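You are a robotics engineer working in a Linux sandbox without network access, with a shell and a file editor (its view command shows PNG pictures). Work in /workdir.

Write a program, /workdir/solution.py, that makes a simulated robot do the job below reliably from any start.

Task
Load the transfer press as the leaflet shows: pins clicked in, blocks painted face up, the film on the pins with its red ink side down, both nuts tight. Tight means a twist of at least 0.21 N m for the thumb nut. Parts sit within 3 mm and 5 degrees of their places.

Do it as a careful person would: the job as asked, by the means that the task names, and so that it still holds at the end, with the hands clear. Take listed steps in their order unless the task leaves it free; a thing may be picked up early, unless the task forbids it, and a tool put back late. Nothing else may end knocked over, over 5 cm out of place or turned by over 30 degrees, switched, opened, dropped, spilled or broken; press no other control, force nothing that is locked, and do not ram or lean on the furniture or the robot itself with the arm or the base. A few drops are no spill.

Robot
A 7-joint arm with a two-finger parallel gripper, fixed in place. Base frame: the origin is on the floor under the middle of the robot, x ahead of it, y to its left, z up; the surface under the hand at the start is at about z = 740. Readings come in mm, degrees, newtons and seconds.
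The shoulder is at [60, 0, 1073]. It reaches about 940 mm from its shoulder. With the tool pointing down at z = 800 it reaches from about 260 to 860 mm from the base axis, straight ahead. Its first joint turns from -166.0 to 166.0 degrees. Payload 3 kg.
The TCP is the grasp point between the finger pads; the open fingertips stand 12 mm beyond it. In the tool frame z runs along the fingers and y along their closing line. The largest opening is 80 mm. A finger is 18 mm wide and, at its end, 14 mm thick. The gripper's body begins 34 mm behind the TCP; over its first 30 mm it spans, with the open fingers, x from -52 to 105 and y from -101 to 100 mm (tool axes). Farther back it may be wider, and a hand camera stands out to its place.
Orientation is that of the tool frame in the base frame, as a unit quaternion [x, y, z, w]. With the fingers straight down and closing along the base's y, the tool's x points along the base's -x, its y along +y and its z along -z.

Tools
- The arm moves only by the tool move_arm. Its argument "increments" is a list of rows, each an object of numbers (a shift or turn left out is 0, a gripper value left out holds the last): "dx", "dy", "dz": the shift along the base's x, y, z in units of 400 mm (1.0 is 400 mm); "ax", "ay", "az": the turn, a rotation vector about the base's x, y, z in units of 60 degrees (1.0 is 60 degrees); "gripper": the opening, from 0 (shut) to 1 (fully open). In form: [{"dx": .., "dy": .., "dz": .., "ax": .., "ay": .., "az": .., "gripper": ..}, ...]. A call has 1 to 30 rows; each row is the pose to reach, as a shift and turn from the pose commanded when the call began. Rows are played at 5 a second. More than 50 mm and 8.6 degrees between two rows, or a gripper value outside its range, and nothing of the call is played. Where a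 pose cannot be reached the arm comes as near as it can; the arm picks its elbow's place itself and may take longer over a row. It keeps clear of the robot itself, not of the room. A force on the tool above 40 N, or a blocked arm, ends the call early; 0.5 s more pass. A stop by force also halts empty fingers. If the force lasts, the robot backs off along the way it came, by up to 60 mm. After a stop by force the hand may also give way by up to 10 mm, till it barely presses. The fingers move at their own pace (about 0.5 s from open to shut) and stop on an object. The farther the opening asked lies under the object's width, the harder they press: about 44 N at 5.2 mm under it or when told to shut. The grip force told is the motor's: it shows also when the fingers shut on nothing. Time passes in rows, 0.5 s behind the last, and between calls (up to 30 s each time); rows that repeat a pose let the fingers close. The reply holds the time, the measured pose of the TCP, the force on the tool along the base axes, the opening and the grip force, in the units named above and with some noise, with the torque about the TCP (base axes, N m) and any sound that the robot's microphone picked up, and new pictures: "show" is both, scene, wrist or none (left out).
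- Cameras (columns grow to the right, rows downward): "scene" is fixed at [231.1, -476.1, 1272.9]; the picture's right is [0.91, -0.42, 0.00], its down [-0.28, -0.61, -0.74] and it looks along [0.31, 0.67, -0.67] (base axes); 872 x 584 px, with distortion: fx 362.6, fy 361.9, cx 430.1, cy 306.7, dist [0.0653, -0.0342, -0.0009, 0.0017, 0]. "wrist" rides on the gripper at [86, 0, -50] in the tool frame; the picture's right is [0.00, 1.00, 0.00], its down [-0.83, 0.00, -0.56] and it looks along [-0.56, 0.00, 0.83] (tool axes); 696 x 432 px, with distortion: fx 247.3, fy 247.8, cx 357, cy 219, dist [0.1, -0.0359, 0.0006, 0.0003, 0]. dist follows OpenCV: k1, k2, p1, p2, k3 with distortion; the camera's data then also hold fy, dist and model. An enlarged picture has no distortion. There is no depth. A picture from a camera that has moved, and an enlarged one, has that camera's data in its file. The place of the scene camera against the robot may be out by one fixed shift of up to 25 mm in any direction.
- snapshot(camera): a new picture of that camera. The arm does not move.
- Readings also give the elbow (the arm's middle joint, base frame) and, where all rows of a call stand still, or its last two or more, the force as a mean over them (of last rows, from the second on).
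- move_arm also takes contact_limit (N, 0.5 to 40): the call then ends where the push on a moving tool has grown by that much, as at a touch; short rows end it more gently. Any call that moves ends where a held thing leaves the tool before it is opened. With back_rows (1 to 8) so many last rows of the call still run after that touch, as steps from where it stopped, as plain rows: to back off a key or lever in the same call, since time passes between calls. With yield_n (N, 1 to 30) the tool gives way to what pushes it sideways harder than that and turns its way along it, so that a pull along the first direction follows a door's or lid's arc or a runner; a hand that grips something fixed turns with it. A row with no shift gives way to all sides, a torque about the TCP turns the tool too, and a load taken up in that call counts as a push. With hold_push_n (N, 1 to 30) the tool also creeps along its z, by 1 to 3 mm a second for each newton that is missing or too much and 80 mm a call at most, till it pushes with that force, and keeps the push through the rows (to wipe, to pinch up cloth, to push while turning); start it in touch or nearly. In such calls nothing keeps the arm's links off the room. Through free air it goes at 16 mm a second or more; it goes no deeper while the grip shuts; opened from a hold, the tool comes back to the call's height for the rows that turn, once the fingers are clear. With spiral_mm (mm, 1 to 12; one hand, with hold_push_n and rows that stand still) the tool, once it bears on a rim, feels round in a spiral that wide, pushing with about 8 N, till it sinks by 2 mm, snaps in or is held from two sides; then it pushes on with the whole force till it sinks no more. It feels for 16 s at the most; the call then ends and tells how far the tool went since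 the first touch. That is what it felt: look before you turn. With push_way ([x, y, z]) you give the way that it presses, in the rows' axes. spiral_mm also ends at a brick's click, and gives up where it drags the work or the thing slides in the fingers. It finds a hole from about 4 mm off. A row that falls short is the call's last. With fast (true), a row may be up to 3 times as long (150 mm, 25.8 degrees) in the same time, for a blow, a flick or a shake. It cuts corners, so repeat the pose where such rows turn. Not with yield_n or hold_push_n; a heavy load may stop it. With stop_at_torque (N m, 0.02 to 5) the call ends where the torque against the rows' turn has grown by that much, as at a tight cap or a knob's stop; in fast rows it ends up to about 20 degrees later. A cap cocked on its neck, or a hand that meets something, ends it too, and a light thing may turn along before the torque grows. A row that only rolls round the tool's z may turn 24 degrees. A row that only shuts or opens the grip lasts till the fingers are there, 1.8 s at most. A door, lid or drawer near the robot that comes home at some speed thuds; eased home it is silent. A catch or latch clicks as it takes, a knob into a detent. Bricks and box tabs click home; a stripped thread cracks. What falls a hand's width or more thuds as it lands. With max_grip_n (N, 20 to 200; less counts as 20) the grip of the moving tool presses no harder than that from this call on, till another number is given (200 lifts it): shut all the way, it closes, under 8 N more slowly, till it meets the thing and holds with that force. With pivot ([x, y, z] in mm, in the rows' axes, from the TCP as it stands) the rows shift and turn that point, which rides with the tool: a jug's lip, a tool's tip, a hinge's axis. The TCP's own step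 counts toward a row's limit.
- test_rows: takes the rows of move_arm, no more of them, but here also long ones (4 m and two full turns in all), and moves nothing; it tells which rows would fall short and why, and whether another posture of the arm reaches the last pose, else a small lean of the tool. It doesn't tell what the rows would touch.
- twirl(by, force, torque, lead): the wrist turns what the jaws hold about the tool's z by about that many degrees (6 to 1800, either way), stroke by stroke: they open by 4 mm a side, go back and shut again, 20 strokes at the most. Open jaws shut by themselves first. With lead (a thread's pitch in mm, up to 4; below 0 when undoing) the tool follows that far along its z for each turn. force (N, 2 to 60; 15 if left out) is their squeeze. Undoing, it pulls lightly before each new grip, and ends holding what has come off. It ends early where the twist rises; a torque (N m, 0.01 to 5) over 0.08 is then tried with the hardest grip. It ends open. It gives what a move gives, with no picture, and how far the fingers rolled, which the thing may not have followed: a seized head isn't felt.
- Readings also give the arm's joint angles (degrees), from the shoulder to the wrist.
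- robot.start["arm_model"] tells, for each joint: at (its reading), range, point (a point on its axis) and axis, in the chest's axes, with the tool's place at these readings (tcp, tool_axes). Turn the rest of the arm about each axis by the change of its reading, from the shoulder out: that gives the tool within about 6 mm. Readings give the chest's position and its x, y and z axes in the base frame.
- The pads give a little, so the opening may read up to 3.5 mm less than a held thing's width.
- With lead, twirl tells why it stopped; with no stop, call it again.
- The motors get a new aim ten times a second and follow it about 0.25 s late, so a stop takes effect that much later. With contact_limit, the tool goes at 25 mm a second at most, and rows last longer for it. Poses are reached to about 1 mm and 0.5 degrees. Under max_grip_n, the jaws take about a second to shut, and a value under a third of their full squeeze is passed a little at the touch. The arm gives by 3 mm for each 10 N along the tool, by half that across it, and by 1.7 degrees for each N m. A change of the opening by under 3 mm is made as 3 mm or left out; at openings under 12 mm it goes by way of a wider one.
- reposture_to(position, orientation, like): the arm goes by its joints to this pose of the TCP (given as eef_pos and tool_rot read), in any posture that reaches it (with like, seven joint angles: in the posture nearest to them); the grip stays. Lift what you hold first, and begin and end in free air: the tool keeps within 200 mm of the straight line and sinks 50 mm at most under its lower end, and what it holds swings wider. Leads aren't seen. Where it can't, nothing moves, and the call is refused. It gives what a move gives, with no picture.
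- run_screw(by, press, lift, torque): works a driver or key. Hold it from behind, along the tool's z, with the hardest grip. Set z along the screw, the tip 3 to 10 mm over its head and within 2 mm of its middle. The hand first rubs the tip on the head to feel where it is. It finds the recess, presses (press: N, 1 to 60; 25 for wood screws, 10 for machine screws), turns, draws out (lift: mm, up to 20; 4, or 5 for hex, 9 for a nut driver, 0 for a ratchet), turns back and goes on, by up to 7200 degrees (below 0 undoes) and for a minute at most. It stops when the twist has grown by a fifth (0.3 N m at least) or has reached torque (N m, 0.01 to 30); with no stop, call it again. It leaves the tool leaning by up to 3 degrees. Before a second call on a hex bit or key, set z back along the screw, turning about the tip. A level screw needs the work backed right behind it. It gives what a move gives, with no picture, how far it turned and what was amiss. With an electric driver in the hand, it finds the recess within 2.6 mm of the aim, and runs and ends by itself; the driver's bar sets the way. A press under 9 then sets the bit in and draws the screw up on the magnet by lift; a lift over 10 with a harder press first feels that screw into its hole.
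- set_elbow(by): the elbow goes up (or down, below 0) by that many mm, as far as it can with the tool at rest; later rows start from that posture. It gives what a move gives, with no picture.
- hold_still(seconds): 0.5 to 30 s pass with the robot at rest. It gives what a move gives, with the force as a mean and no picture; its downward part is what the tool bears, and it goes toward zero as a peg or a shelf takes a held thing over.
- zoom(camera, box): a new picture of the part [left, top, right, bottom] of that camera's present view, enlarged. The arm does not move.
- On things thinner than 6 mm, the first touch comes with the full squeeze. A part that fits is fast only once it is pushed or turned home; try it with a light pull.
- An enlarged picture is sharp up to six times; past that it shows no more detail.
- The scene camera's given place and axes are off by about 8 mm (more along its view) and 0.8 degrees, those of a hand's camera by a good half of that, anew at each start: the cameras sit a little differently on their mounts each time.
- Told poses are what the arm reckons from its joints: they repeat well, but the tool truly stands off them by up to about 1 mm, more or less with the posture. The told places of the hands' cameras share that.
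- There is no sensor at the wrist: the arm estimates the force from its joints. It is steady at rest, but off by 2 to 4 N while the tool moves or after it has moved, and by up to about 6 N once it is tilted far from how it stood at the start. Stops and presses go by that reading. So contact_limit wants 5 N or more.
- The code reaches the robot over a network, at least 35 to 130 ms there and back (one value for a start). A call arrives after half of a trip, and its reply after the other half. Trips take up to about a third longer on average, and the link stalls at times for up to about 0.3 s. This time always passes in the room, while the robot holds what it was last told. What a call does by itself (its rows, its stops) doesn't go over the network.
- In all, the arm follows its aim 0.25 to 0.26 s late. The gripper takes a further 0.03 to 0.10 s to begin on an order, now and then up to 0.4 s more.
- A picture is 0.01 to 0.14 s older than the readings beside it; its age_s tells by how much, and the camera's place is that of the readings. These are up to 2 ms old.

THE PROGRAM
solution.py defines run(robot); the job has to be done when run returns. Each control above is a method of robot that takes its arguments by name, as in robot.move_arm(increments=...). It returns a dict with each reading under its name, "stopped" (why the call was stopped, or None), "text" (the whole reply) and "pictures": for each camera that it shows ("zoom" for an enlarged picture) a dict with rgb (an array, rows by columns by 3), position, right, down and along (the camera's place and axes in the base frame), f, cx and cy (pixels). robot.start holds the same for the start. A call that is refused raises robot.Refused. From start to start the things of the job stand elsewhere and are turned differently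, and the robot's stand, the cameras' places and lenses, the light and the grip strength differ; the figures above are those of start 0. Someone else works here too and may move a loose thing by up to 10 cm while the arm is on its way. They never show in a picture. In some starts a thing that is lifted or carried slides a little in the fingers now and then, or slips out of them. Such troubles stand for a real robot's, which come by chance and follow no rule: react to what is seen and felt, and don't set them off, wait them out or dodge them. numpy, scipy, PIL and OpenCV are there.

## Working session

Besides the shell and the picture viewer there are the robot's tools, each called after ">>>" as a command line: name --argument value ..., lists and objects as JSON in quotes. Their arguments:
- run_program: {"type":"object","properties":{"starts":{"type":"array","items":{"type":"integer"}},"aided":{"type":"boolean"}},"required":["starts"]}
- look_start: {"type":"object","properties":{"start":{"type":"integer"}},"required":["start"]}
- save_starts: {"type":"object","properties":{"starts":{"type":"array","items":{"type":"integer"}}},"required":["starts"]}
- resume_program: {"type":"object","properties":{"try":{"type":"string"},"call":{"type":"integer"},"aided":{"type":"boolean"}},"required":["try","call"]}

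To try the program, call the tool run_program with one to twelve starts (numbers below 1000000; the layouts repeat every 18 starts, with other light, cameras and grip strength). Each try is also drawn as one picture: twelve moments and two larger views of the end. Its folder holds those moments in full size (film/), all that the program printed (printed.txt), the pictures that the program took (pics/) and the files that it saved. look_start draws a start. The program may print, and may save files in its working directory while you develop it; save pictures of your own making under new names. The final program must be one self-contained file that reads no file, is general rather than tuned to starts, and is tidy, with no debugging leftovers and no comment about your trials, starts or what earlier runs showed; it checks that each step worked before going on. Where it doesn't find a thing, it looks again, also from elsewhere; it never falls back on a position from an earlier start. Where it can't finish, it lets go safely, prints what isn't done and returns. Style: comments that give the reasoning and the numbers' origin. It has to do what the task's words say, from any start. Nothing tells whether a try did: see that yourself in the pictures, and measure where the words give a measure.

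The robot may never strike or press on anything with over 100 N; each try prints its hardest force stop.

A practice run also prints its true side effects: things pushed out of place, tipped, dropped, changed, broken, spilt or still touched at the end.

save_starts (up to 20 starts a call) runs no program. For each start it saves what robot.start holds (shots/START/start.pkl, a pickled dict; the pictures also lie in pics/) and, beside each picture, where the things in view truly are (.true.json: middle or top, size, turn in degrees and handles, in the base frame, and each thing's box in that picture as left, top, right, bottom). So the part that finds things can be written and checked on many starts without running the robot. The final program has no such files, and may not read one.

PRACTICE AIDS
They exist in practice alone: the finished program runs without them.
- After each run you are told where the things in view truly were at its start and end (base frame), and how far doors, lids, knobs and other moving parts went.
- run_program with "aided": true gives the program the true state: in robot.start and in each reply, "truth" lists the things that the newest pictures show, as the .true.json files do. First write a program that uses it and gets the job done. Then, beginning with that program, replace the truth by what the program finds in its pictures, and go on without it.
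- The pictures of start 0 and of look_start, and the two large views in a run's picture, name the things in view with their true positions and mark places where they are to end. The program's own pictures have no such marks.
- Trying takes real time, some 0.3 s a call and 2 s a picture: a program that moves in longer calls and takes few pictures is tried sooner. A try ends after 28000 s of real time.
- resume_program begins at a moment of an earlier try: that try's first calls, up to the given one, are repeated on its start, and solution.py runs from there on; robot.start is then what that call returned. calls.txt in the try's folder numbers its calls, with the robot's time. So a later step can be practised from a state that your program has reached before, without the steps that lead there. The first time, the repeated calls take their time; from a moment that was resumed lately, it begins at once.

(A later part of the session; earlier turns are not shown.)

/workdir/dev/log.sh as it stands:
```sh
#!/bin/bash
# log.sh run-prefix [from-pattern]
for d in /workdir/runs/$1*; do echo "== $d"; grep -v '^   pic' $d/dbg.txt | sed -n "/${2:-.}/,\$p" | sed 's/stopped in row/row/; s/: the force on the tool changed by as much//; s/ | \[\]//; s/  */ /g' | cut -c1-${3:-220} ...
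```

>>> run_program --starts '[72,73,74,75,76,77,78,80,81,82,83,84]'

```text
start 72: the program ran to its end; ended at 1875 s after 1134 calls; force stops 0; side effects: none; picture: runs/035_start72/film.png
truly, at the start (base frame, mm): white painting block middle [476.0, 147.0, 749.0], turned -49.0 degrees; yellow painting block middle [686.0, 73.0, 749.0], turned 126.0 degrees; blue painting block middle [560.0, 72.0, 749.0], turned -131.0 degrees; pressure collar middle [337.0, 309.0, 761.0], turned 133.0 degrees; pressure collar middle [221.0, 318.0, 745.0], turned -65.0 degrees; mounted film middle [384.0, 467.0, 823.0], turned -41.0 degrees; press platen middle [757.0, 3.0, 761.0], turned 50.0 degrees; register pin middle [251.0, 442.0, 747.0], turned -149.0 degrees; thumb nut middle [312.0, 248.0, 748.0], turned -166.0 degrees; register pin middle [198.0, 409.0, 747.0], turned -131.0 degrees; thumb nut middle [467.0, 207.0, 748.0], turned -62.0 degrees; brown mailer left inner wall middle [807.0, -75.0, 741.0], turned to -0.0 degrees (shut 90.0, open 0.0); transfer press middle [568.0, 257.0, 789.0], turned -45.0 degrees; brown mailer left wall top middle [829.0, -97.0, 741.0], turned to -0.0 degrees (shut 90.0, open 0.0); brown mailer left front ear middle [803.0, -183.0, 741.0], turned to -0.0 degrees (shut 90.0, open 0.0)
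truly, at the end (base frame, mm): pressure collar middle [477.0, 334.0, 822.0], turned -32.0 degrees; pressure collar middle [644.0, 164.0, 823.0], turned 59.0 degrees; mounted film middle [556.0, 245.0, 799.0], turned -45.0 degrees; press platen middle [560.0, 248.0, 821.0], turned -45.0 degrees; register pin middle [635.0, 252.0, 788.0], turned -135.0 degrees; thumb nut middle [644.0, 165.0, 836.0], turned 83.0 degrees; register pin middle [564.0, 323.0, 788.0], turned -130.0 degrees; thumb nut middle [477.0, 334.0, 835.0], turned 39.0 degrees; transfer press middle [568.0, 257.0, 789.0], turned -45.0 degrees; leaflet middle [687.0, 376.0, 873.0], turned -45.0 degrees; brown mailer left inner wall middle [807.0, -75.0, 741.0], turned to -0.0 degrees (shut 90.0, open 0.0); brown mailer left wall top middle [829.0, -97.0, 741.0], turned to -0.0 degrees (shut 90.0, open 0.0); brown mailer left outer wall middle [852.0, -120.0, 741.0], turned to -0.0 degrees (shut 90.0, open 0.0); brown mailer left back ear middle [915.0, -71.0, 741.0], turned to 0.0 degrees (shut 90.0, open 0.0)
truly, parts that move: brown mailer left inner wall turns from 90 (shut) to 0 (open) degrees: -0 at the start, -0 to -0 on the way, -0 at the end; brown mailer left wall top turns from 90 (shut) to 0 (open) degrees: -0 at the start, -0 to -0 on the way, -0 at the end; brown mailer left front ear turns from 90 (shut) to 0 (open) degrees: -0 at the start, -0 to -0 on the way, -0 at the end; brown mailer left outer wall turns from 90 (shut) to 0 (open) degrees: -0 at the start, -0 to -0 on the way, -0 at the end; brown mailer left back ear turns from 90 (shut) to 0 (open) degrees: 0 at the start, 0 to 0 on the way, 0 at the end; brown mailer left lid wing turns from 90 (shut) to 0 (open) degrees: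 0 at the start, 0 to 0 on the way, 0 at the end
Trouble with the second pin: there is no way to take hold of the second pin.
Trouble with the second pin: there is no way to take hold of the second pin.
The press is loaded and both nuts are tight.

start 73: the program ran to its end; ended at 1381 s after 877 calls; force stops 0; side effects: none; picture: runs/035_start73/film.png
truly, at the start (base frame, mm): white painting block middle [502.0, 427.0, 749.0], turned -14.0 degrees; yellow painting block middle [397.0, 460.0, 749.0], turned -5.0 degrees; blue painting block middle [222.0, 405.0, 749.0], turned -3.0 degrees; pressure collar middle [16.0, 463.0, 761.0], turned -140.0 degrees; pressure collar middle [62.0, 438.0, 761.0], turned 163.0 degrees; mounted film middle [48.0, 603.0, 823.0], turned 0.0 degrees; press platen middle [622.0, 665.0, 761.0], turned 74.0 degrees; register pin middle [-48.0, 418.0, 747.0], turned 15.0 degrees; thumb nut middle [172.0, 483.0, 748.0], turned -68.0 degrees; register pin middle [-63.0, 489.0, 747.0], turned -124.0 degrees; thumb nut middle [294.0, 426.0, 748.0], turned 154.0 degrees; fittings board middle [73.0, 478.0, 748.0], turned 0.0 degrees; transfer press middle [320.0, 584.0, 789.0], turned 0.0 degrees; film holder middle [48.0, 600.0, 756.0], turned 0.0 degrees; leaflet middle [320.0, 752.0, 873.0], turned 0.0 degrees
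truly, at the end (base frame, mm): pressure collar middle [440.0, 571.0, 823.0], turned 74.0 degrees; pressure collar middle [201.0, 572.0, 823.0], turned 32.0 degrees; mounted film middle [321.0, 566.0, 799.0], turned 0.0 degrees; press platen middle [321.0, 571.0, 821.0], turned 0.0 degrees; register pin middle [271.0, 627.0, 788.0], turned -92.0 degrees; thumb nut middle [440.0, 571.0, 836.0], turned 120.0 degrees; register pin middle [371.0, 626.0, 788.0], turned -92.0 degrees; thumb nut middle [202.0, 572.0, 836.0], turned 34.0 degrees; transfer press middle [321.0, 583.0, 789.0], turned 0.0 degrees; leaflet middle [320.0, 752.0, 873.0], turned 0.0 degrees; brown mailer left inner wall middle [724.0, 517.0, 741.0], turned to -0.0 degrees (shut 90.0, open 0.0); brown mailer left wall top middle [755.0, 517.0, 741.0], turned to -0.0 degrees (shut 90.0, open 0.0); brown mailer left outer wall middle [788.0, 517.0, 741.0], turned to -0.0 degrees (shut 90.0, open 0.0); brown mailer left back ear middle [798.0, 596.0, 741.0], turned to 0.0 degrees (shut 90.0, open 0.0)
truly, parts that move: brown mailer left inner wall turns from 90 (shut) to 0 (open) degrees: -0 at the start, -0 to -0 on the way, -0 at the end; brown mailer left wall top turns from 90 (shut) to 0 (open) degrees: -0 at the start, -0 to -0 on the way, -0 at the end; brown mailer left outer wall turns from 90 (shut) to 0 (open) degrees: -0 at the start, -0 to -0 on the way, -0 at the end; brown mailer left back ear turns from 90 (shut) to 0 (open) degrees: 0 at the start, 0 to 0 on the way, 0 at the end; brown mailer left front ear turns from 90 (shut) to 0 (open) degrees: -0 at the start, -0 to -0 on the way, -0 at the end; brown mailer left lid wing turns from 90 (shut) to 0 (open) degrees: 0 at the start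, 0 to 0 on the way, 0 at the end
The press is loaded and both nuts are tight.

start 74: the program ran to its end; ended at 1698 s after 1063 calls; force stops 0; side effects: none; picture: runs/035_start74/film.png
truly, at the start (base frame, mm): white painting block middle [596.0, 115.0, 749.0], turned -43.0 degrees; yellow painting block middle [633.0, 17.0, 749.0], turned -133.0 degrees; blue painting block middle [529.0, 184.0, 749.0], turned -42.0 degrees; pressure collar middle [542.0, 98.0, 752.0], turned 109.0 degrees; pressure collar middle [370.0, 330.0, 761.0], turned -79.0 degrees; mounted film middle [499.0, 413.0, 823.0], turned -45.0 degrees; press platen middle [919.0, 62.0, 761.0], turned 42.0 degrees; register pin middle [513.0, 251.0, 747.0], turned 48.0 degrees; thumb nut middle [276.0, 373.0, 748.0], turned -129.0 degrees; register pin middle [455.0, 197.0, 747.0], turned 120.0 degrees; thumb nut middle [534.0, 496.0, 748.0], turned -122.0 degrees; transfer press middle [675.0, 222.0, 789.0], turned -45.0 degrees; fittings board middle [415.0, 331.0, 748.0], turned -44.0 degrees; film holder middle [497.0, 411.0, 756.0], turned -45.0 degrees; leaflet middle [793.0, 341.0, 873.0], turned -45.0 degrees
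truly, at the end (base frame, mm): pressure collar middle [750.0, 130.0, 823.0], turned -64.0 degrees; pressure collar middle [582.0, 298.0, 823.0], turned 147.0 degrees; mounted film middle [663.0, 211.0, 799.0], turned -45.0 degrees; press platen middle [667.0, 213.0, 821.0], turned -45.0 degrees; register pin middle [741.0, 217.0, 788.0], turned -120.0 degrees; thumb nut middle [582.0, 298.0, 836.0], turned 73.0 degrees; thumb nut middle [750.0, 129.0, 836.0], turned 76.0 degrees; transfer press middle [674.0, 221.0, 789.0], turned -45.0 degrees; leaflet middle [793.0, 341.0, 873.0], turned -45.0 degrees; brown mailer left inner wall middle [913.0, -110.0, 741.0], turned to -0.0 degrees (shut 90.0, open 0.0); brown mailer left wall top middle [935.0, -132.0, 741.0], turned to -0.0 degrees (shut 90.0, open 0.0); brown mailer left outer wall middle [958.0, -155.0, 741.0], turned to -0.0 degrees (shut 90.0, open 0.0); brown mailer left back ear middle [1021.0, -107.0, 741.0], turned to 0.0 degrees (shut 90.0, open 0.0)
truly, parts that move: brown mailer left inner wall turns from 90 (shut) to 0 (open) degrees: -0 at the start, -0 to -0 on the way, -0 at the end; brown mailer left wall top turns from 90 (shut) to 0 (open) degrees: -0 at the start, -0 to -0 on the way, -0 at the end; brown mailer left outer wall turns from 90 (shut) to 0 (open) degrees: -0 at the start, -0 to -0 on the way, -0 at the end; brown mailer left back ear turns from 90 (shut) to 0 (open) degrees: 0 at the start, 0 to 0 on the way, 0 at the end; brown mailer left front ear turns from 90 (shut) to 0 (open) degrees: -0 at the start, -0 to -0 on the way, -0 at the end; brown mailer left lid wing turns from 90 (shut) to 0 (open) degrees: 0 at the start, 0 to 0 on the way, 0 at the end
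Trouble with the yellow block: the yellow block is no longer where it was.
The press is loaded and both nuts are tight.

start 75: the program ran to its end; ended at 1654 s after 907 calls; force stops 0; side effects: none; picture: runs/035_start75/film.png
truly, at the start (base frame, mm): white painting block middle [547.0, 108.0, 749.0], turned -60.0 degrees; yellow painting block middle [630.0, -5.0, 749.0], turned 170.0 degrees; blue painting block middle [465.0, 187.0, 749.0], turned -55.0 degrees; pressure collar middle [381.0, 393.0, 745.0], turned 154.0 degrees; pressure collar middle [254.0, 418.0, 745.0], turned -35.0 degrees; mounted film middle [425.0, 428.0, 823.0], turned -45.0 degrees; press platen middle [874.0, 56.0, 761.0], turned 37.0 degrees; register pin middle [291.0, 274.0, 747.0], turned 111.0 degrees; thumb nut middle [385.0, 199.0, 748.0], turned 148.0 degrees; register pin middle [422.0, 257.0, 747.0], turned -156.0 degrees; thumb nut middle [495.0, 105.0, 752.0], turned -103.0 degrees; transfer press middle [604.0, 222.0, 789.0], turned -45.0 degrees; fittings board middle [349.0, 320.0, 748.0], turned -45.0 degrees; leaflet middle [722.0, 341.0, 873.0], turned -45.0 degrees; film holder middle [423.0, 426.0, 756.0], turned -45.0 degrees
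truly, at the end (base frame, mm): pressure collar middle [680.0, 130.0, 823.0], turned 59.0 degrees; pressure collar middle [511.0, 298.0, 823.0], turned 170.0 degrees; mounted film middle [592.0, 211.0, 799.0], turned -45.0 degrees; press platen middle [595.0, 214.0, 821.0], turned -45.0 degrees; thumb nut middle [680.0, 130.0, 836.0], turned -175.0 degrees; register pin middle [599.0, 288.0, 788.0], turned -130.0 degrees; thumb nut middle [512.0, 298.0, 836.0], turned 15.0 degrees; transfer press middle [604.0, 222.0, 789.0], turned -45.0 degrees; leaflet middle [722.0, 341.0, 873.0], turned -45.0 degrees; film holder middle [423.0, 426.0, 756.0], turned -45.0 degrees; fittings board middle [349.0, 320.0, 748.0], turned -45.0 degrees
truly, parts that move: brown mailer left inner wall turns from 90 (shut) to 0 (open) degrees: -0 at the start, -0 to -0 on the way, -0 at the end; brown mailer left wall top turns from 90 (shut) to 0 (open) degrees: -0 at the start, -0 to -0 on the way, -0 at the end; brown mailer left outer wall turns from 90 (shut) to 0 (open) degrees: -0 at the start, -0 to -0 on the way, -0 at the end; brown mailer left back ear turns from 90 (shut) to 0 (open) degrees: 0 at the start, 0 to 0 on the way, 0 at the end; brown mailer left lid wing turns from 90 (shut) to 0 (open) degrees: 0 at the start, 0 to 0 on the way, 0 at the end; brown mailer left front ear turns from 90 (shut) to 0 (open) degrees: -0 at the start, -0 to -0 on the way, -0 at the end
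Trouble with the first nut: the first nut is not on its stud.
Trouble with the first nut: the first nut is not on its stud.
Trouble with the first nut: the first nut is not on its stud.
Stopped: the first nut is not on its stud. Not done: tighten the first nut, tighten the second nut.

start 76: the program ran to its end; ended at 1281 s after 790 calls; force stops 0; side effects: none; picture: runs/035_start76/film.png
truly, at the start (base frame, mm): white painting block middle [613.0, 166.0, 749.0], turned -35.0 degrees; yellow painting block middle [678.0, 132.0, 749.0], turned -39.0 degrees; blue painting block middle [566.0, 212.0, 749.0], turned -45.0 degrees; pressure collar middle [492.0, 354.0, 761.0], turned -121.0 degrees; pressure collar middle [528.0, 274.0, 745.0], turned 4.0 degrees; mounted film middle [531.0, 463.0, 823.0], turned -45.0 degrees; press platen middle [921.0, 43.0, 761.0], turned 30.0 degrees; register pin middle [348.0, 427.0, 747.0], turned 163.0 degrees; thumb nut middle [410.0, 478.0, 748.0], turned 65.0 degrees; register pin middle [614.0, 565.0, 747.0], turned 168.0 degrees; thumb nut middle [494.0, 214.0, 748.0], turned -79.0 degrees; transfer press middle [710.0, 258.0, 789.0], turned -45.0 degrees
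truly, at the end (base frame, mm): pressure collar middle [780.0, 160.0, 823.0], turned 82.0 degrees; pressure collar middle [618.0, 333.0, 823.0], turned 157.0 degrees; mounted film middle [696.0, 242.0, 799.0], turned -47.0 degrees; press platen middle [699.0, 247.0, 821.0], turned 133.0 degrees; register pin middle [705.0, 320.0, 789.0], turned -151.0 degrees; thumb nut middle [618.0, 333.0, 843.0], turned -82.0 degrees; register pin middle [774.0, 247.0, 789.0], turned -119.0 degrees; thumb nut middle [780.0, 159.0, 843.0], turned 136.0 degrees; transfer press middle [707.0, 254.0, 789.0], turned -47.0 degrees; leaflet middle [828.0, 376.0, 873.0], turned -45.0 degrees; brown mailer left inner wall middle [948.0, -75.0, 741.0], turned to -0.0 degrees (shut 90.0, open 0.0); brown mailer left wall top middle [971.0, -97.0, 741.0], turned to -0.0 degrees (shut 90.0, open 0.0); brown mailer left outer wall middle [994.0, -120.0, 741.0], turned to -0.0 degrees (shut 90.0, open 0.0); brown mailer left back ear middle [1057.0, -71.0, 741.0], turned to 0.0 degrees (shut 90.0, open 0.0)
truly, parts that move: brown mailer left inner wall turns from 90 (shut) to 0 (open) degrees: -0 at the start, -0 to -0 on the way, -0 at the end; brown mailer left wall top turns from 90 (shut) to 0 (open) degrees: -0 at the start, -0 to -0 on the way, -0 at the end; brown mailer left outer wall turns from 90 (shut) to 0 (open) degrees: -0 at the start, -0 to -0 on the way, -0 at the end; brown mailer left back ear turns from 90 (shut) to 0 (open) degrees: 0 at the start, 0 to 0 on the way, 0 at the end; brown mailer left front ear turns from 90 (shut) to 0 (open) degrees: -0 at the start, -0 to -0 on the way, -0 at the end; brown mailer left lid wing turns from 90 (shut) to 0 (open) degrees: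 0 at the start, 0 to 0 on the way, 0 at the end
Trouble with the blue block: the blue block is no longer where it was.
Trouble with the second nut: the second nut does not sit in its place.
Trouble with the second nut: a move ended early (stopped in row 1: the held thing left the tool; the commanded pose is now the measured one).
Trouble with the second nut: a move ended early (stopped in row 1: the held thing left the tool; the commanded pose is now the measured one).
Trouble with the second nut: a move ended early (stopped in row 2: the held thing left the tool; the commanded pose is now the measured one).
Trouble with the second nut: a move ended early (stopped in row 2: the held thing left the tool; the commanded pose is now the measured one).
Trouble with the second nut: a move ended early (stopped in row 1: the held thing left the tool; the commanded pose is now the measured one).
Stopped: a move ended early (stopped in row 1: the held thing left the tool; the commanded pose is now the measured one). Not done: load the second nut, run down the first nut, run down the second nut, tighten the first nut, tighten the second nut.

start 77: the program ran to its end; ended at 1511 s after 923 calls; force stops 0; side effects: none; picture: runs/035_start77/film.png
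truly, at the start (base frame, mm): white painting block middle [547.0, 83.0, 749.0], turned -23.0 degrees; yellow painting block middle [612.0, -24.0, 749.0], turned -102.0 degrees; blue painting block middle [478.0, 150.0, 749.0], turned -57.0 degrees; pressure collar middle [380.0, 348.0, 761.0], turned 147.0 degrees; pressure collar middle [331.0, 385.0, 761.0], turned -91.0 degrees; mounted film middle [434.0, 417.0, 823.0], turned -45.0 degrees; press platen middle [825.0, 21.0, 761.0], turned -141.0 degrees; register pin middle [231.0, 370.0, 747.0], turned 72.0 degrees; thumb nut middle [596.0, 78.0, 748.0], turned 108.0 degrees; register pin middle [425.0, 220.0, 747.0], turned 53.0 degrees; thumb nut middle [266.0, 427.0, 748.0], turned 102.0 degrees
truly, at the end (base frame, mm): pressure collar middle [680.0, 130.0, 823.0], turned 12.0 degrees; pressure collar middle [511.0, 298.0, 823.0], turned 124.0 degrees; mounted film middle [592.0, 210.0, 799.0], turned -45.0 degrees; press platen middle [595.0, 215.0, 821.0], turned 135.0 degrees; register pin middle [670.0, 218.0, 788.0], turned -98.0 degrees; thumb nut middle [680.0, 130.0, 836.0], turned -41.0 degrees; register pin middle [599.0, 288.0, 788.0], turned -120.0 degrees; thumb nut middle [512.0, 298.0, 836.0], turned -65.0 degrees; transfer press middle [603.0, 222.0, 789.0], turned -45.0 degrees; leaflet middle [722.0, 341.0, 873.0], turned -45.0 degrees; brown mailer left inner wall middle [842.0, -110.0, 741.0], turned to -0.0 degrees (shut 90.0, open 0.0); brown mailer left wall top middle [865.0, -133.0, 741.0], turned to -0.0 degrees (shut 90.0, open 0.0); brown mailer left outer wall middle [887.0, -155.0, 741.0], turned to -0.0 degrees (shut 90.0, open 0.0); brown mailer left back ear middle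 [950.0, -107.0, 741.0], turned to 0.0 degrees (shut 90.0, open 0.0); fittings board middle [363.0, 317.0, 748.0], turned -48.0 degrees
truly, parts that move: brown mailer left inner wall turns from 90 (shut) to 0 (open) degrees: -0 at the start, -0 to -0 on the way, -0 at the end; brown mailer left wall top turns from 90 (shut) to 0 (open) degrees: -0 at the start, -0 to -0 on the way, -0 at the end; brown mailer left outer wall turns from 90 (shut) to 0 (open) degrees: -0 at the start, -0 to -0 on the way, -0 at the end; brown mailer left back ear turns from 90 (shut) to 0 (open) degrees: 0 at the start, 0 to 0 on the way, 0 at the end; brown mailer left lid wing turns from 90 (shut) to 0 (open) degrees: 0 at the start, 0 to 0 on the way, 0 at the end; brown mailer left front ear turns from 90 (shut) to 0 (open) degrees: -0 at the start, -0 to -0 on the way, -0 at the end
The press is loaded and both nuts are tight.

start 78: the program ran to its end; ended at 1639 s after 1059 calls; force stops 0; side effects: none; picture: runs/035_start78/film.png
truly, at the start (base frame, mm): white painting block middle [604.0, 156.0, 749.0], turned -45.0 degrees; yellow painting block middle [707.0, 75.0, 749.0], turned 130.0 degrees; blue painting block middle [547.0, 217.0, 749.0], turned -48.0 degrees; pressure collar middle [334.0, 348.0, 745.0], turned 22.0 degrees; pressure collar middle [488.0, 385.0, 761.0], turned 90.0 degrees; mounted film middle [495.0, 498.0, 823.0], turned -45.0 degrees; press platen middle [871.0, 52.0, 761.0], turned 26.0 degrees; register pin middle [568.0, 588.0, 747.0], turned -116.0 degrees; thumb nut middle [387.0, 469.0, 764.0], turned 146.0 degrees; register pin middle [267.0, 416.0, 747.0], turned -32.0 degrees; thumb nut middle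 [561.0, 163.0, 752.0], turned -7.0 degrees; fittings board middle [421.0, 404.0, 748.0], turned -46.0 degrees; film holder middle [493.0, 496.0, 756.0], turned -45.0 degrees
truly, at the end (base frame, mm): pressure collar middle [749.0, 202.0, 824.0], turned -121.0 degrees; pressure collar middle [578.0, 368.0, 823.0], turned -75.0 degrees; mounted film middle [661.0, 281.0, 799.0], turned -44.0 degrees; press platen middle [664.0, 285.0, 821.0], turned -44.0 degrees; register pin middle [738.0, 290.0, 788.0], turned -124.0 degrees; thumb nut middle [579.0, 369.0, 836.0], turned -28.0 degrees; register pin middle [667.0, 360.0, 788.0], turned -143.0 degrees; thumb nut middle [749.0, 202.0, 837.0], turned -177.0 degrees; transfer press middle [672.0, 293.0, 789.0], turned -44.0 degrees; leaflet middle [793.0, 411.0, 873.0], turned -45.0 degrees; film holder middle [495.0, 498.0, 756.0], turned -45.0 degrees; fittings board middle [421.0, 404.0, 748.0], turned -46.0 degrees
truly, parts that move: brown mailer left inner wall turns from 90 (shut) to 0 (open) degrees: -0 at the start, -0 to -0 on the way, -0 at the end; brown mailer left wall top turns from 90 (shut) to 0 (open) degrees: -0 at the start, -0 to -0 on the way, -0 at the end; brown mailer left outer wall turns from 90 (shut) to 0 (open) degrees: -0 at the start, -0 to -0 on the way, -0 at the end; brown mailer left back ear turns from 90 (shut) to 0 (open) degrees: 0 at the start, 0 to 0 on the way, 0 at the end; brown mailer left front ear turns from 90 (shut) to 0 (open) degrees: -0 at the start, -0 to -0 on the way, -0 at the end
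Trouble with the first nut: the first nut does not come tight on its collar.
Trouble with the first nut: the first nut does not come tight on its collar.
Trouble with the first nut: the first nut is not on its stud.
Trouble with the first nut: the first nut is not on its stud.
Trouble with the first nut: the first nut is not on its stud.
Stopped: the first nut is not on its stud. Not done: tighten the first nut, tighten the second nut.

start 80: the program ran to its end; ended at 1732 s after 1149 calls; force stops 0; side effects: none; picture: runs/035_start80/film.png
truly, at the start (base frame, mm): white painting block middle [318.0, 384.0, 749.0], turned -157.0 degrees; yellow painting block middle [482.0, 396.0, 749.0], turned 171.0 degrees; blue painting block middle [222.0, 377.0, 749.0], turned -178.0 degrees; pressure collar middle [-44.0, 443.0, 745.0], turned -71.0 degrees; pressure collar middle [181.0, 403.0, 745.0], turned 87.0 degrees; mounted film middle [48.0, 553.0, 823.0], turned 0.0 degrees; press platen middle [626.0, 637.0, 761.0], turned 78.0 degrees; register pin middle [190.0, 449.0, 747.0], turned -44.0 degrees; thumb nut middle [59.0, 377.0, 764.0], turned -74.0 degrees; register pin middle [51.0, 324.0, 747.0], turned 31.0 degrees; thumb nut middle [270.0, 351.0, 748.0], turned -144.0 degrees; transfer press middle [320.0, 534.0, 789.0], turned 0.0 degrees; leaflet middle [320.0, 702.0, 873.0], turned 0.0 degrees; fittings board middle [70.0, 423.0, 748.0], turned 0.0 degrees; film holder middle [48.0, 550.0, 756.0], turned 0.0 degrees
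truly, at the end (base frame, mm): pressure collar middle [438.0, 522.0, 823.0], turned -113.0 degrees; mounted film middle [319.0, 518.0, 799.0], turned 0.0 degrees; press platen middle [318.0, 522.0, 821.0], turned 0.0 degrees; register pin middle [269.0, 577.0, 788.0], turned -87.0 degrees; thumb nut middle [200.0, 522.0, 836.0], turned 130.0 degrees; register pin middle [369.0, 577.0, 788.0], turned -78.0 degrees; thumb nut middle [438.0, 522.0, 836.0], turned 127.0 degrees; transfer press middle [319.0, 533.0, 789.0], turned 0.0 degrees; leaflet middle [320.0, 702.0, 873.0], turned 0.0 degrees; brown mailer left inner wall middle [724.0, 467.0, 741.0], turned to -0.0 degrees (shut 90.0, open 0.0); brown mailer left wall top middle [755.0, 467.0, 741.0], turned to -0.0 degrees (shut 90.0, open 0.0); brown mailer left outer wall middle [788.0, 467.0, 741.0], turned to -0.0 degrees (shut 90.0, open 0.0); brown mailer left back ear middle [798.0, 546.0, 741.0], turned to 0.0 degrees (shut 90.0, open 0.0)
truly, parts that move: brown mailer left inner wall turns from 90 (shut) to 0 (open) degrees: -0 at the start, -0 to -0 on the way, -0 at the end; brown mailer left wall top turns from 90 (shut) to 0 (open) degrees: -0 at the start, -0 to -0 on the way, -0 at the end; brown mailer left outer wall turns from 90 (shut) to 0 (open) degrees: -0 at the start, -0 to -0 on the way, -0 at the end; brown mailer left back ear turns from 90 (shut) to 0 (open) degrees: 0 at the start, 0 to 0 on the way, 0 at the end; brown mailer left lid wing turns from 90 (shut) to 0 (open) degrees: 0 at the start, 0 to 0 on the way, 0 at the end; brown mailer left front ear turns from 90 (shut) to 0 (open) degrees: -0 at the start, -0 to -0 on the way, -0 at the end
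Trouble with the second nut: the second nut does not come tight on its collar.
The press is loaded and both nuts are tight.

start 81: the program ran to its end; ended at 984 s after 424 calls; force stops 0; side effects: none; picture: runs/035_start81/film.png
truly, at the start (base frame, mm): white painting block middle [360.0, 366.0, 749.0], turned -52.0 degrees; yellow painting block middle [439.0, 294.0, 749.0], turned 67.0 degrees; blue painting block middle [281.0, 412.0, 749.0], turned -40.0 degrees; pressure collar middle [195.0, 459.0, 752.0], turned -131.0 degrees; pressure collar middle [103.0, 519.0, 745.0], turned -100.0 degrees; mounted film middle [242.0, 673.0, 823.0], turned -42.0 degrees; press platen middle [626.0, 242.0, 761.0], turned 35.0 degrees; register pin middle [76.0, 560.0, 747.0], turned -60.0 degrees; thumb nut middle [272.0, 750.0, 748.0], turned -2.0 degrees; register pin middle [76.0, 641.0, 747.0], turned 87.0 degrees; thumb nut middle [232.0, 413.0, 748.0], turned -175.0 degrees; transfer press middle [427.0, 470.0, 789.0], turned -45.0 degrees; leaflet middle [546.0, 588.0, 873.0], turned -45.0 degrees
truly, at the end (base frame, mm): white painting block middle [360.0, 365.0, 749.0], turned -51.0 degrees; yellow painting block middle [439.0, 294.0, 749.0], turned 67.0 degrees; blue painting block middle [281.0, 412.0, 749.0], turned -40.0 degrees; pressure collar middle [195.0, 459.0, 752.0], turned -131.0 degrees; pressure collar middle [444.0, 211.0, 745.0], turned 149.0 degrees; mounted film middle [242.0, 673.0, 823.0], turned -42.0 degrees; press platen middle [626.0, 242.0, 761.0], turned 35.0 degrees; register pin middle [426.0, 562.0, 747.0], turned -135.0 degrees; thumb nut middle [272.0, 750.0, 748.0], turned -2.0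 degrees; register pin middle [406.0, 518.0, 789.0], turned -155.0 degrees; thumb nut middle [232.0, 413.0, 748.0], turned -175.0 degrees; leaflet middle [546.0, 588.0, 873.0], turned -45.0 degrees; transfer press middle [410.0, 452.0, 789.0], turned -45.0 degrees; film holder middle [240.0, 671.0, 756.0], turned -42.0 degrees; fittings board middle [172.0, 568.0, 748.0], turned -45.0 degrees
truly, parts that move: brown mailer left inner wall turns from 90 (shut) to 0 (open) degrees: -0 at the start, -0 to -0 on the way, -0 at the end; brown mailer left wall top turns from 90 (shut) to 0 (open) degrees: -0 at the start, -0 to -0 on the way, -0 at the end; brown mailer left outer wall turns from 90 (shut) to 0 (open) degrees: -0 at the start, -0 to -0 on the way, -0 at the end; brown mailer left back ear turns from 90 (shut) to 0 (open) degrees: 0 at the start, 0 to 0 on the way, 0 at the end; brown mailer left lid wing turns from 90 (shut) to 0 (open) degrees: 0 at the start, 0 to 0 on the way, 0 at the end; brown mailer left front ear turns from 90 (shut) to 0 (open) degrees: -0 at the start, -0 to -0 on the way, -0 at the end
Trouble with the first pin: the first pin slipped out of the fingers.
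Trouble with the second pin: there is no way to take hold of the second pin.
Trouble with the second pin: there is no way to take hold of the second pin.
Trouble with the second pin: there is no way to take hold of the second pin.
Stopped: there is no way to take hold of the second pin. Not done: load the second pin, load the white block, load the yellow block, load the blue block, load the film, load the platen, load the first collar, load the second collar, load the first nut, load the second nut, run down the first nut, run down the second nut, tighten the first nut, tighten the second nut.

start 82: the program ran to its end; ended at 1627 s after 908 calls; force stops 0; side effects: none; picture: runs/035_start82/film.png
truly, at the start (base frame, mm): white painting block middle [516.0, 199.0, 749.0], turned -51.0 degrees; yellow painting block middle [626.0, 104.0, 749.0], turned -107.0 degrees; blue painting block middle [439.0, 281.0, 749.0], turned 51.0 degrees; pressure collar middle [308.0, 491.0, 745.0], turned 169.0 degrees; pressure collar middle [460.0, 577.0, 745.0], turned 122.0 degrees; mounted film middle [424.0, 488.0, 823.0], turned -40.0 degrees; press platen middle [805.0, 56.0, 761.0], turned 43.0 degrees; register pin middle [487.0, 135.0, 747.0], turned 75.0 degrees; thumb nut middle [313.0, 326.0, 752.0], turned 25.0 degrees; register pin middle [399.0, 216.0, 747.0], turned -26.0 degrees; thumb nut middle [566.0, 167.0, 748.0], turned -171.0 degrees; transfer press middle [604.0, 293.0, 789.0], turned -45.0 degrees; fittings board middle [349.0, 391.0, 748.0], turned -45.0 degrees
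truly, at the end (base frame, mm): pressure collar middle [511.0, 369.0, 823.0], turned -15.0 degrees; pressure collar middle [680.0, 201.0, 823.0], turned -32.0 degrees; mounted film middle [592.0, 281.0, 799.0], turned -45.0 degrees; press platen middle [595.0, 285.0, 821.0], turned -45.0 degrees; register pin middle [670.0, 288.0, 788.0], turned -124.0 degrees; thumb nut middle [512.0, 369.0, 836.0], turned 21.0 degrees; register pin middle [599.0, 359.0, 788.0], turned 33.0 degrees; thumb nut middle [680.0, 200.0, 836.0], turned 86.0 degrees; transfer press middle [604.0, 292.0, 789.0], turned -45.0 degrees; leaflet middle [722.0, 411.0, 873.0], turned -45.0 degrees; film holder middle [422.0, 486.0, 756.0], turned -40.0 degrees; fittings board middle [349.0, 391.0, 748.0], turned -45.0 degrees
truly, parts that move: brown mailer left inner wall turns from 90 (shut) to 0 (open) degrees: -0 at the start, -0 to -0 on the way, -0 at the end; brown mailer left wall top turns from 90 (shut) to 0 (open) degrees: -0 at the start, -0 to -0 on the way, -0 at the end; brown mailer left outer wall turns from 90 (shut) to 0 (open) degrees: -0 at the start, -0 to -0 on the way, -0 at the end; brown mailer left back ear turns from 90 (shut) to 0 (open) degrees: 0 at the start, 0 to 0 on the way, 0 at the end; brown mailer left lid wing turns from 90 (shut) to 0 (open) degrees: 0 at the start, 0 to 0 on the way, 0 at the end; brown mailer left front ear turns from 90 (shut) to 0 (open) degrees: -0 at the start, -0 to -0 on the way, -0 at the end
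Trouble with the first pin: a move ended early (stopped in row 1: the held thing left the tool; the commanded pose is now the measured one).
Trouble with the first nut: the first nut is not on its stud.
Trouble with the first nut: the first nut is not on its stud.
Trouble with the first nut: the first nut is not on its stud.
Stopped: the first nut is not on its stud. Not done: tighten the first nut, tighten the second nut.

start 83: the program ran to its end; ended at 1487 s after 949 calls; force stops 0; side effects: none; picture: runs/035_start83/film.png
truly, at the start (base frame, mm): white painting block middle [532.0, 33.0, 749.0], turned -43.0 degrees; yellow painting block middle [571.0, -57.0, 749.0], turned 108.0 degrees; blue painting block middle [423.0, 136.0, 749.0], turned -46.0 degrees; pressure collar middle [445.0, 183.0, 745.0], turned 32.0 degrees; pressure collar middle [350.0, 144.0, 745.0], turned 51.0 degrees; mounted film middle [384.0, 387.0, 823.0], turned -44.0 degrees; press platen middle [728.0, -75.0, 761.0], turned -133.0 degrees; register pin middle [465.0, 73.0, 747.0], turned 121.0 degrees; thumb nut middle [240.0, 371.0, 748.0], turned 115.0 degrees; register pin middle [397.0, 225.0, 747.0], turned 150.0 degrees; thumb nut middle [546.0, -20.0, 748.0], turned -156.0 degrees; fittings board middle [300.0, 295.0, 748.0], turned -43.0 degrees; transfer press middle [569.0, 187.0, 789.0], turned -45.0 degrees; film holder middle [383.0, 385.0, 756.0], turned -44.0 degrees; leaflet middle [687.0, 305.0, 873.0], turned -45.0 degrees
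truly, at the end (base frame, mm): pressure collar middle [645.0, 94.0, 823.0], turned -68.0 degrees; pressure collar middle [476.0, 262.0, 823.0], turned 106.0 degrees; mounted film middle [557.0, 175.0, 799.0], turned -45.0 degrees; press platen middle [560.0, 179.0, 821.0], turned 135.0 degrees; register pin middle [635.0, 182.0, 788.0], turned -107.0 degrees; thumb nut middle [476.0, 262.0, 836.0], turned -85.0 degrees; register pin middle [564.0, 253.0, 788.0], turned -156.0 degrees; thumb nut middle [645.0, 95.0, 836.0], turned 127.0 degrees; transfer press middle [568.0, 186.0, 789.0], turned -45.0 degrees; leaflet middle [687.0, 305.0, 873.0], turned -45.0 degrees; brown mailer left inner wall middle [807.0, -146.0, 741.0], turned to -0.0 degrees (shut 90.0, open 0.0); brown mailer left wall top middle [829.0, -168.0, 741.0], turned to -0.0 degrees (shut 90.0, open 0.0); brown mailer left outer wall middle [852.0, -191.0, 741.0], turned to -0.0 degrees (shut 90.0, open 0.0); brown mailer left back ear middle [915.0, -142.0, 741.0], turned to 0.0 degrees (shut 90.0, open 0.0)
truly, parts that move: brown mailer left inner wall turns from 90 (shut) to 0 (open) degrees: -0 at the start, -0 to -0 on the way, -0 at the end; brown mailer left wall top turns from 90 (shut) to 0 (open) degrees: -0 at the start, -0 to -0 on the way, -0 at the end; brown mailer left outer wall turns from 90 (shut) to 0 (open) degrees: -0 at the start, -0 to -0 on the way, -0 at the end; brown mailer left back ear turns from 90 (shut) to 0 (open) degrees: 0 at the start, 0 to 0 on the way, 0 at the end; brown mailer left lid wing turns from 90 (shut) to 0 (open) degrees: 0 at the start, 0 to 0 on the way, 0 at the end; brown mailer left front ear turns from 90 (shut) to 0 (open) degrees: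 -0 at the start, -0 to -0 on the way, -0 at the end
The press is loaded and both nuts are tight.

start 84: the program ran to its end; ended at 2101 s after 1393 calls; force stops 0; side effects: none; picture: runs/035_start84/film.png
truly, at the start (base frame, mm): white painting block middle [464.0, 75.0, 749.0], turned 121.0 degrees; yellow painting block middle [542.0, 14.0, 749.0], turned 37.0 degrees; blue painting block middle [403.0, 177.0, 749.0], turned 111.0 degrees; pressure collar middle [254.0, 226.0, 745.0], turned -36.0 degrees; pressure collar middle [323.0, 291.0, 761.0], turned -156.0 degrees; mounted film middle [387.0, 378.0, 823.0], turned -42.0 degrees; press platen middle [808.0, -5.0, 761.0], turned 42.0 degrees; register pin middle [511.0, 508.0, 747.0], turned 12.0 degrees; thumb nut middle [396.0, 69.0, 748.0], turned 25.0 degrees; register pin middle [417.0, 497.0, 747.0], turned -179.0 degrees; thumb nut middle [238.0, 342.0, 752.0], turned 131.0 degrees; transfer press middle [568.0, 187.0, 789.0], turned -45.0 degrees; fittings board middle [313.0, 285.0, 748.0], turned -45.0 degrees; film holder middle [386.0, 376.0, 756.0], turned -42.0 degrees; leaflet middle [687.0, 305.0, 873.0], turned -45.0 degrees
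truly, at the end (base frame, mm): pressure collar middle [643.0, 94.0, 823.0], turned -141.0 degrees; pressure collar middle [475.0, 263.0, 823.0], turned 69.0 degrees; mounted film middle [556.0, 174.0, 799.0], turned -45.0 degrees; press platen middle [558.0, 179.0, 821.0], turned -45.0 degrees; register pin middle [634.0, 182.0, 788.0], turned -47.0 degrees; thumb nut middle [643.0, 94.0, 836.0], turned -161.0 degrees; register pin middle [563.0, 253.0, 788.0], turned -126.0 degrees; thumb nut middle [475.0, 263.0, 836.0], turned -88.0 degrees; transfer press middle [567.0, 186.0, 789.0], turned -45.0 degrees; leaflet middle [687.0, 305.0, 873.0], turned -45.0 degrees; brown mailer left inner wall middle [807.0, -146.0, 741.0], turned to -0.0 degrees (shut 90.0, open 0.0); brown mailer left wall top middle [829.0, -168.0, 741.0], turned to -0.0 degrees (shut 90.0, open 0.0); brown mailer left outer wall middle [852.0, -191.0, 741.0], turned to -0.0 degrees (shut 90.0, open 0.0); brown mailer left back ear middle [915.0, -142.0, 741.0], turned to 0.0 degrees (shut 90.0, open 0.0)
truly, parts that move: brown mailer left inner wall turns from 90 (shut) to 0 (open) degrees: -0 at the start, -0 to -0 on the way, -0 at the end; brown mailer left wall top turns from 90 (shut) to 0 (open) degrees: -0 at the start, -0 to -0 on the way, -0 at the end; brown mailer left outer wall turns from 90 (shut) to 0 (open) degrees: -0 at the start, -0 to -0 on the way, -0 at the end; brown mailer left back ear turns from 90 (shut) to 0 (open) degrees: 0 at the start, 0 to 0 on the way, 0 at the end; brown mailer left lid wing turns from 90 (shut) to 0 (open) degrees: 0 at the start, 0 to 0 on the way, 0 at the end; brown mailer left front ear turns from 90 (shut) to 0 (open) degrees: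 -0 at the start, -0 to -0 on the way, -0 at the end
Trouble with the first nut: the first nut does not come tight on its collar.
The press is loaded and both nuts are tight.
```

```bash
cd /workdir; for s in 75 82; do dev/log.sh 035_start$s 'DONE run_down second' 170 | grep -v '^cross\|^elbow\|CHECKP' | head -24; done
```

```text
== /workdir/runs/035_start75
DONE run_down second nut real 1570
review 0.77 [-0.08 4.11 -0.01 -0.03]
stance first nut [-119.14 -11.8 102.76 44.88 0. 0. -1. ] 240
nut 0.13 [-119.06 -11.92 96.93]
TROUBLE first nut the first nut is not on its stud
review 0.51 [1.12 0.37 0.01 1.67]
review 0.63 [-0.36 2.74 -0.02 -1.08]
stance first nut [-119.14 -11.8 102.76 44.3 0. 0. -1. ] 240
nut 0.17 [-119.06 -11.86 93.39]
TROUBLE first nut the first nut is not on its stud
review 0.22 [-14.09 74.97 0.01 -0.33]
review 0.22 [-14.04 74.91 0.01 -0.44]
stance first nut [-119.14 -11.8 102.76 44.3 0. 0. -1. ] 240
nut 0.12 [-119. -11.83 93.76]
TROUBLE first nut the first nut is not on its stud
== /workdir/runs/035_start82
DONE run_down second nut real 1505
review 0.85 [ 0.18 4.27 -0.01 0.05]
stance first nut [-119.43 -12.92 102.42 56.82 0. 0. -1. ] 240
nut 0.15 [-119.38 -12.98 98.94]
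TROUBLE first nut the first nut is not on its stud
review 0.23 [-16.84 77.91 0.01 0.11]
review 0.21 [ 36.67 112.17 0. -11.78]
stance first nut [-119.43 -12.92 102.42 56.82 0. 0. -1. ] 240
nut 0.16 [-119.42 -12.89 93.66]
TROUBLE first nut the first nut is not on its stud
review 0.23 [ 30.41 112.03 0.01 -13.73]
review 0.51 [-0.57 -0.46 -0.01 -1.3 ]
stance first nut [-119.43 -12.92 102.42 58.12 0. 0. -1. ] 240
nut 0.17 [-119.39 -12.9 93.21]
TROUBLE first nut the first nut is not on its stud
```

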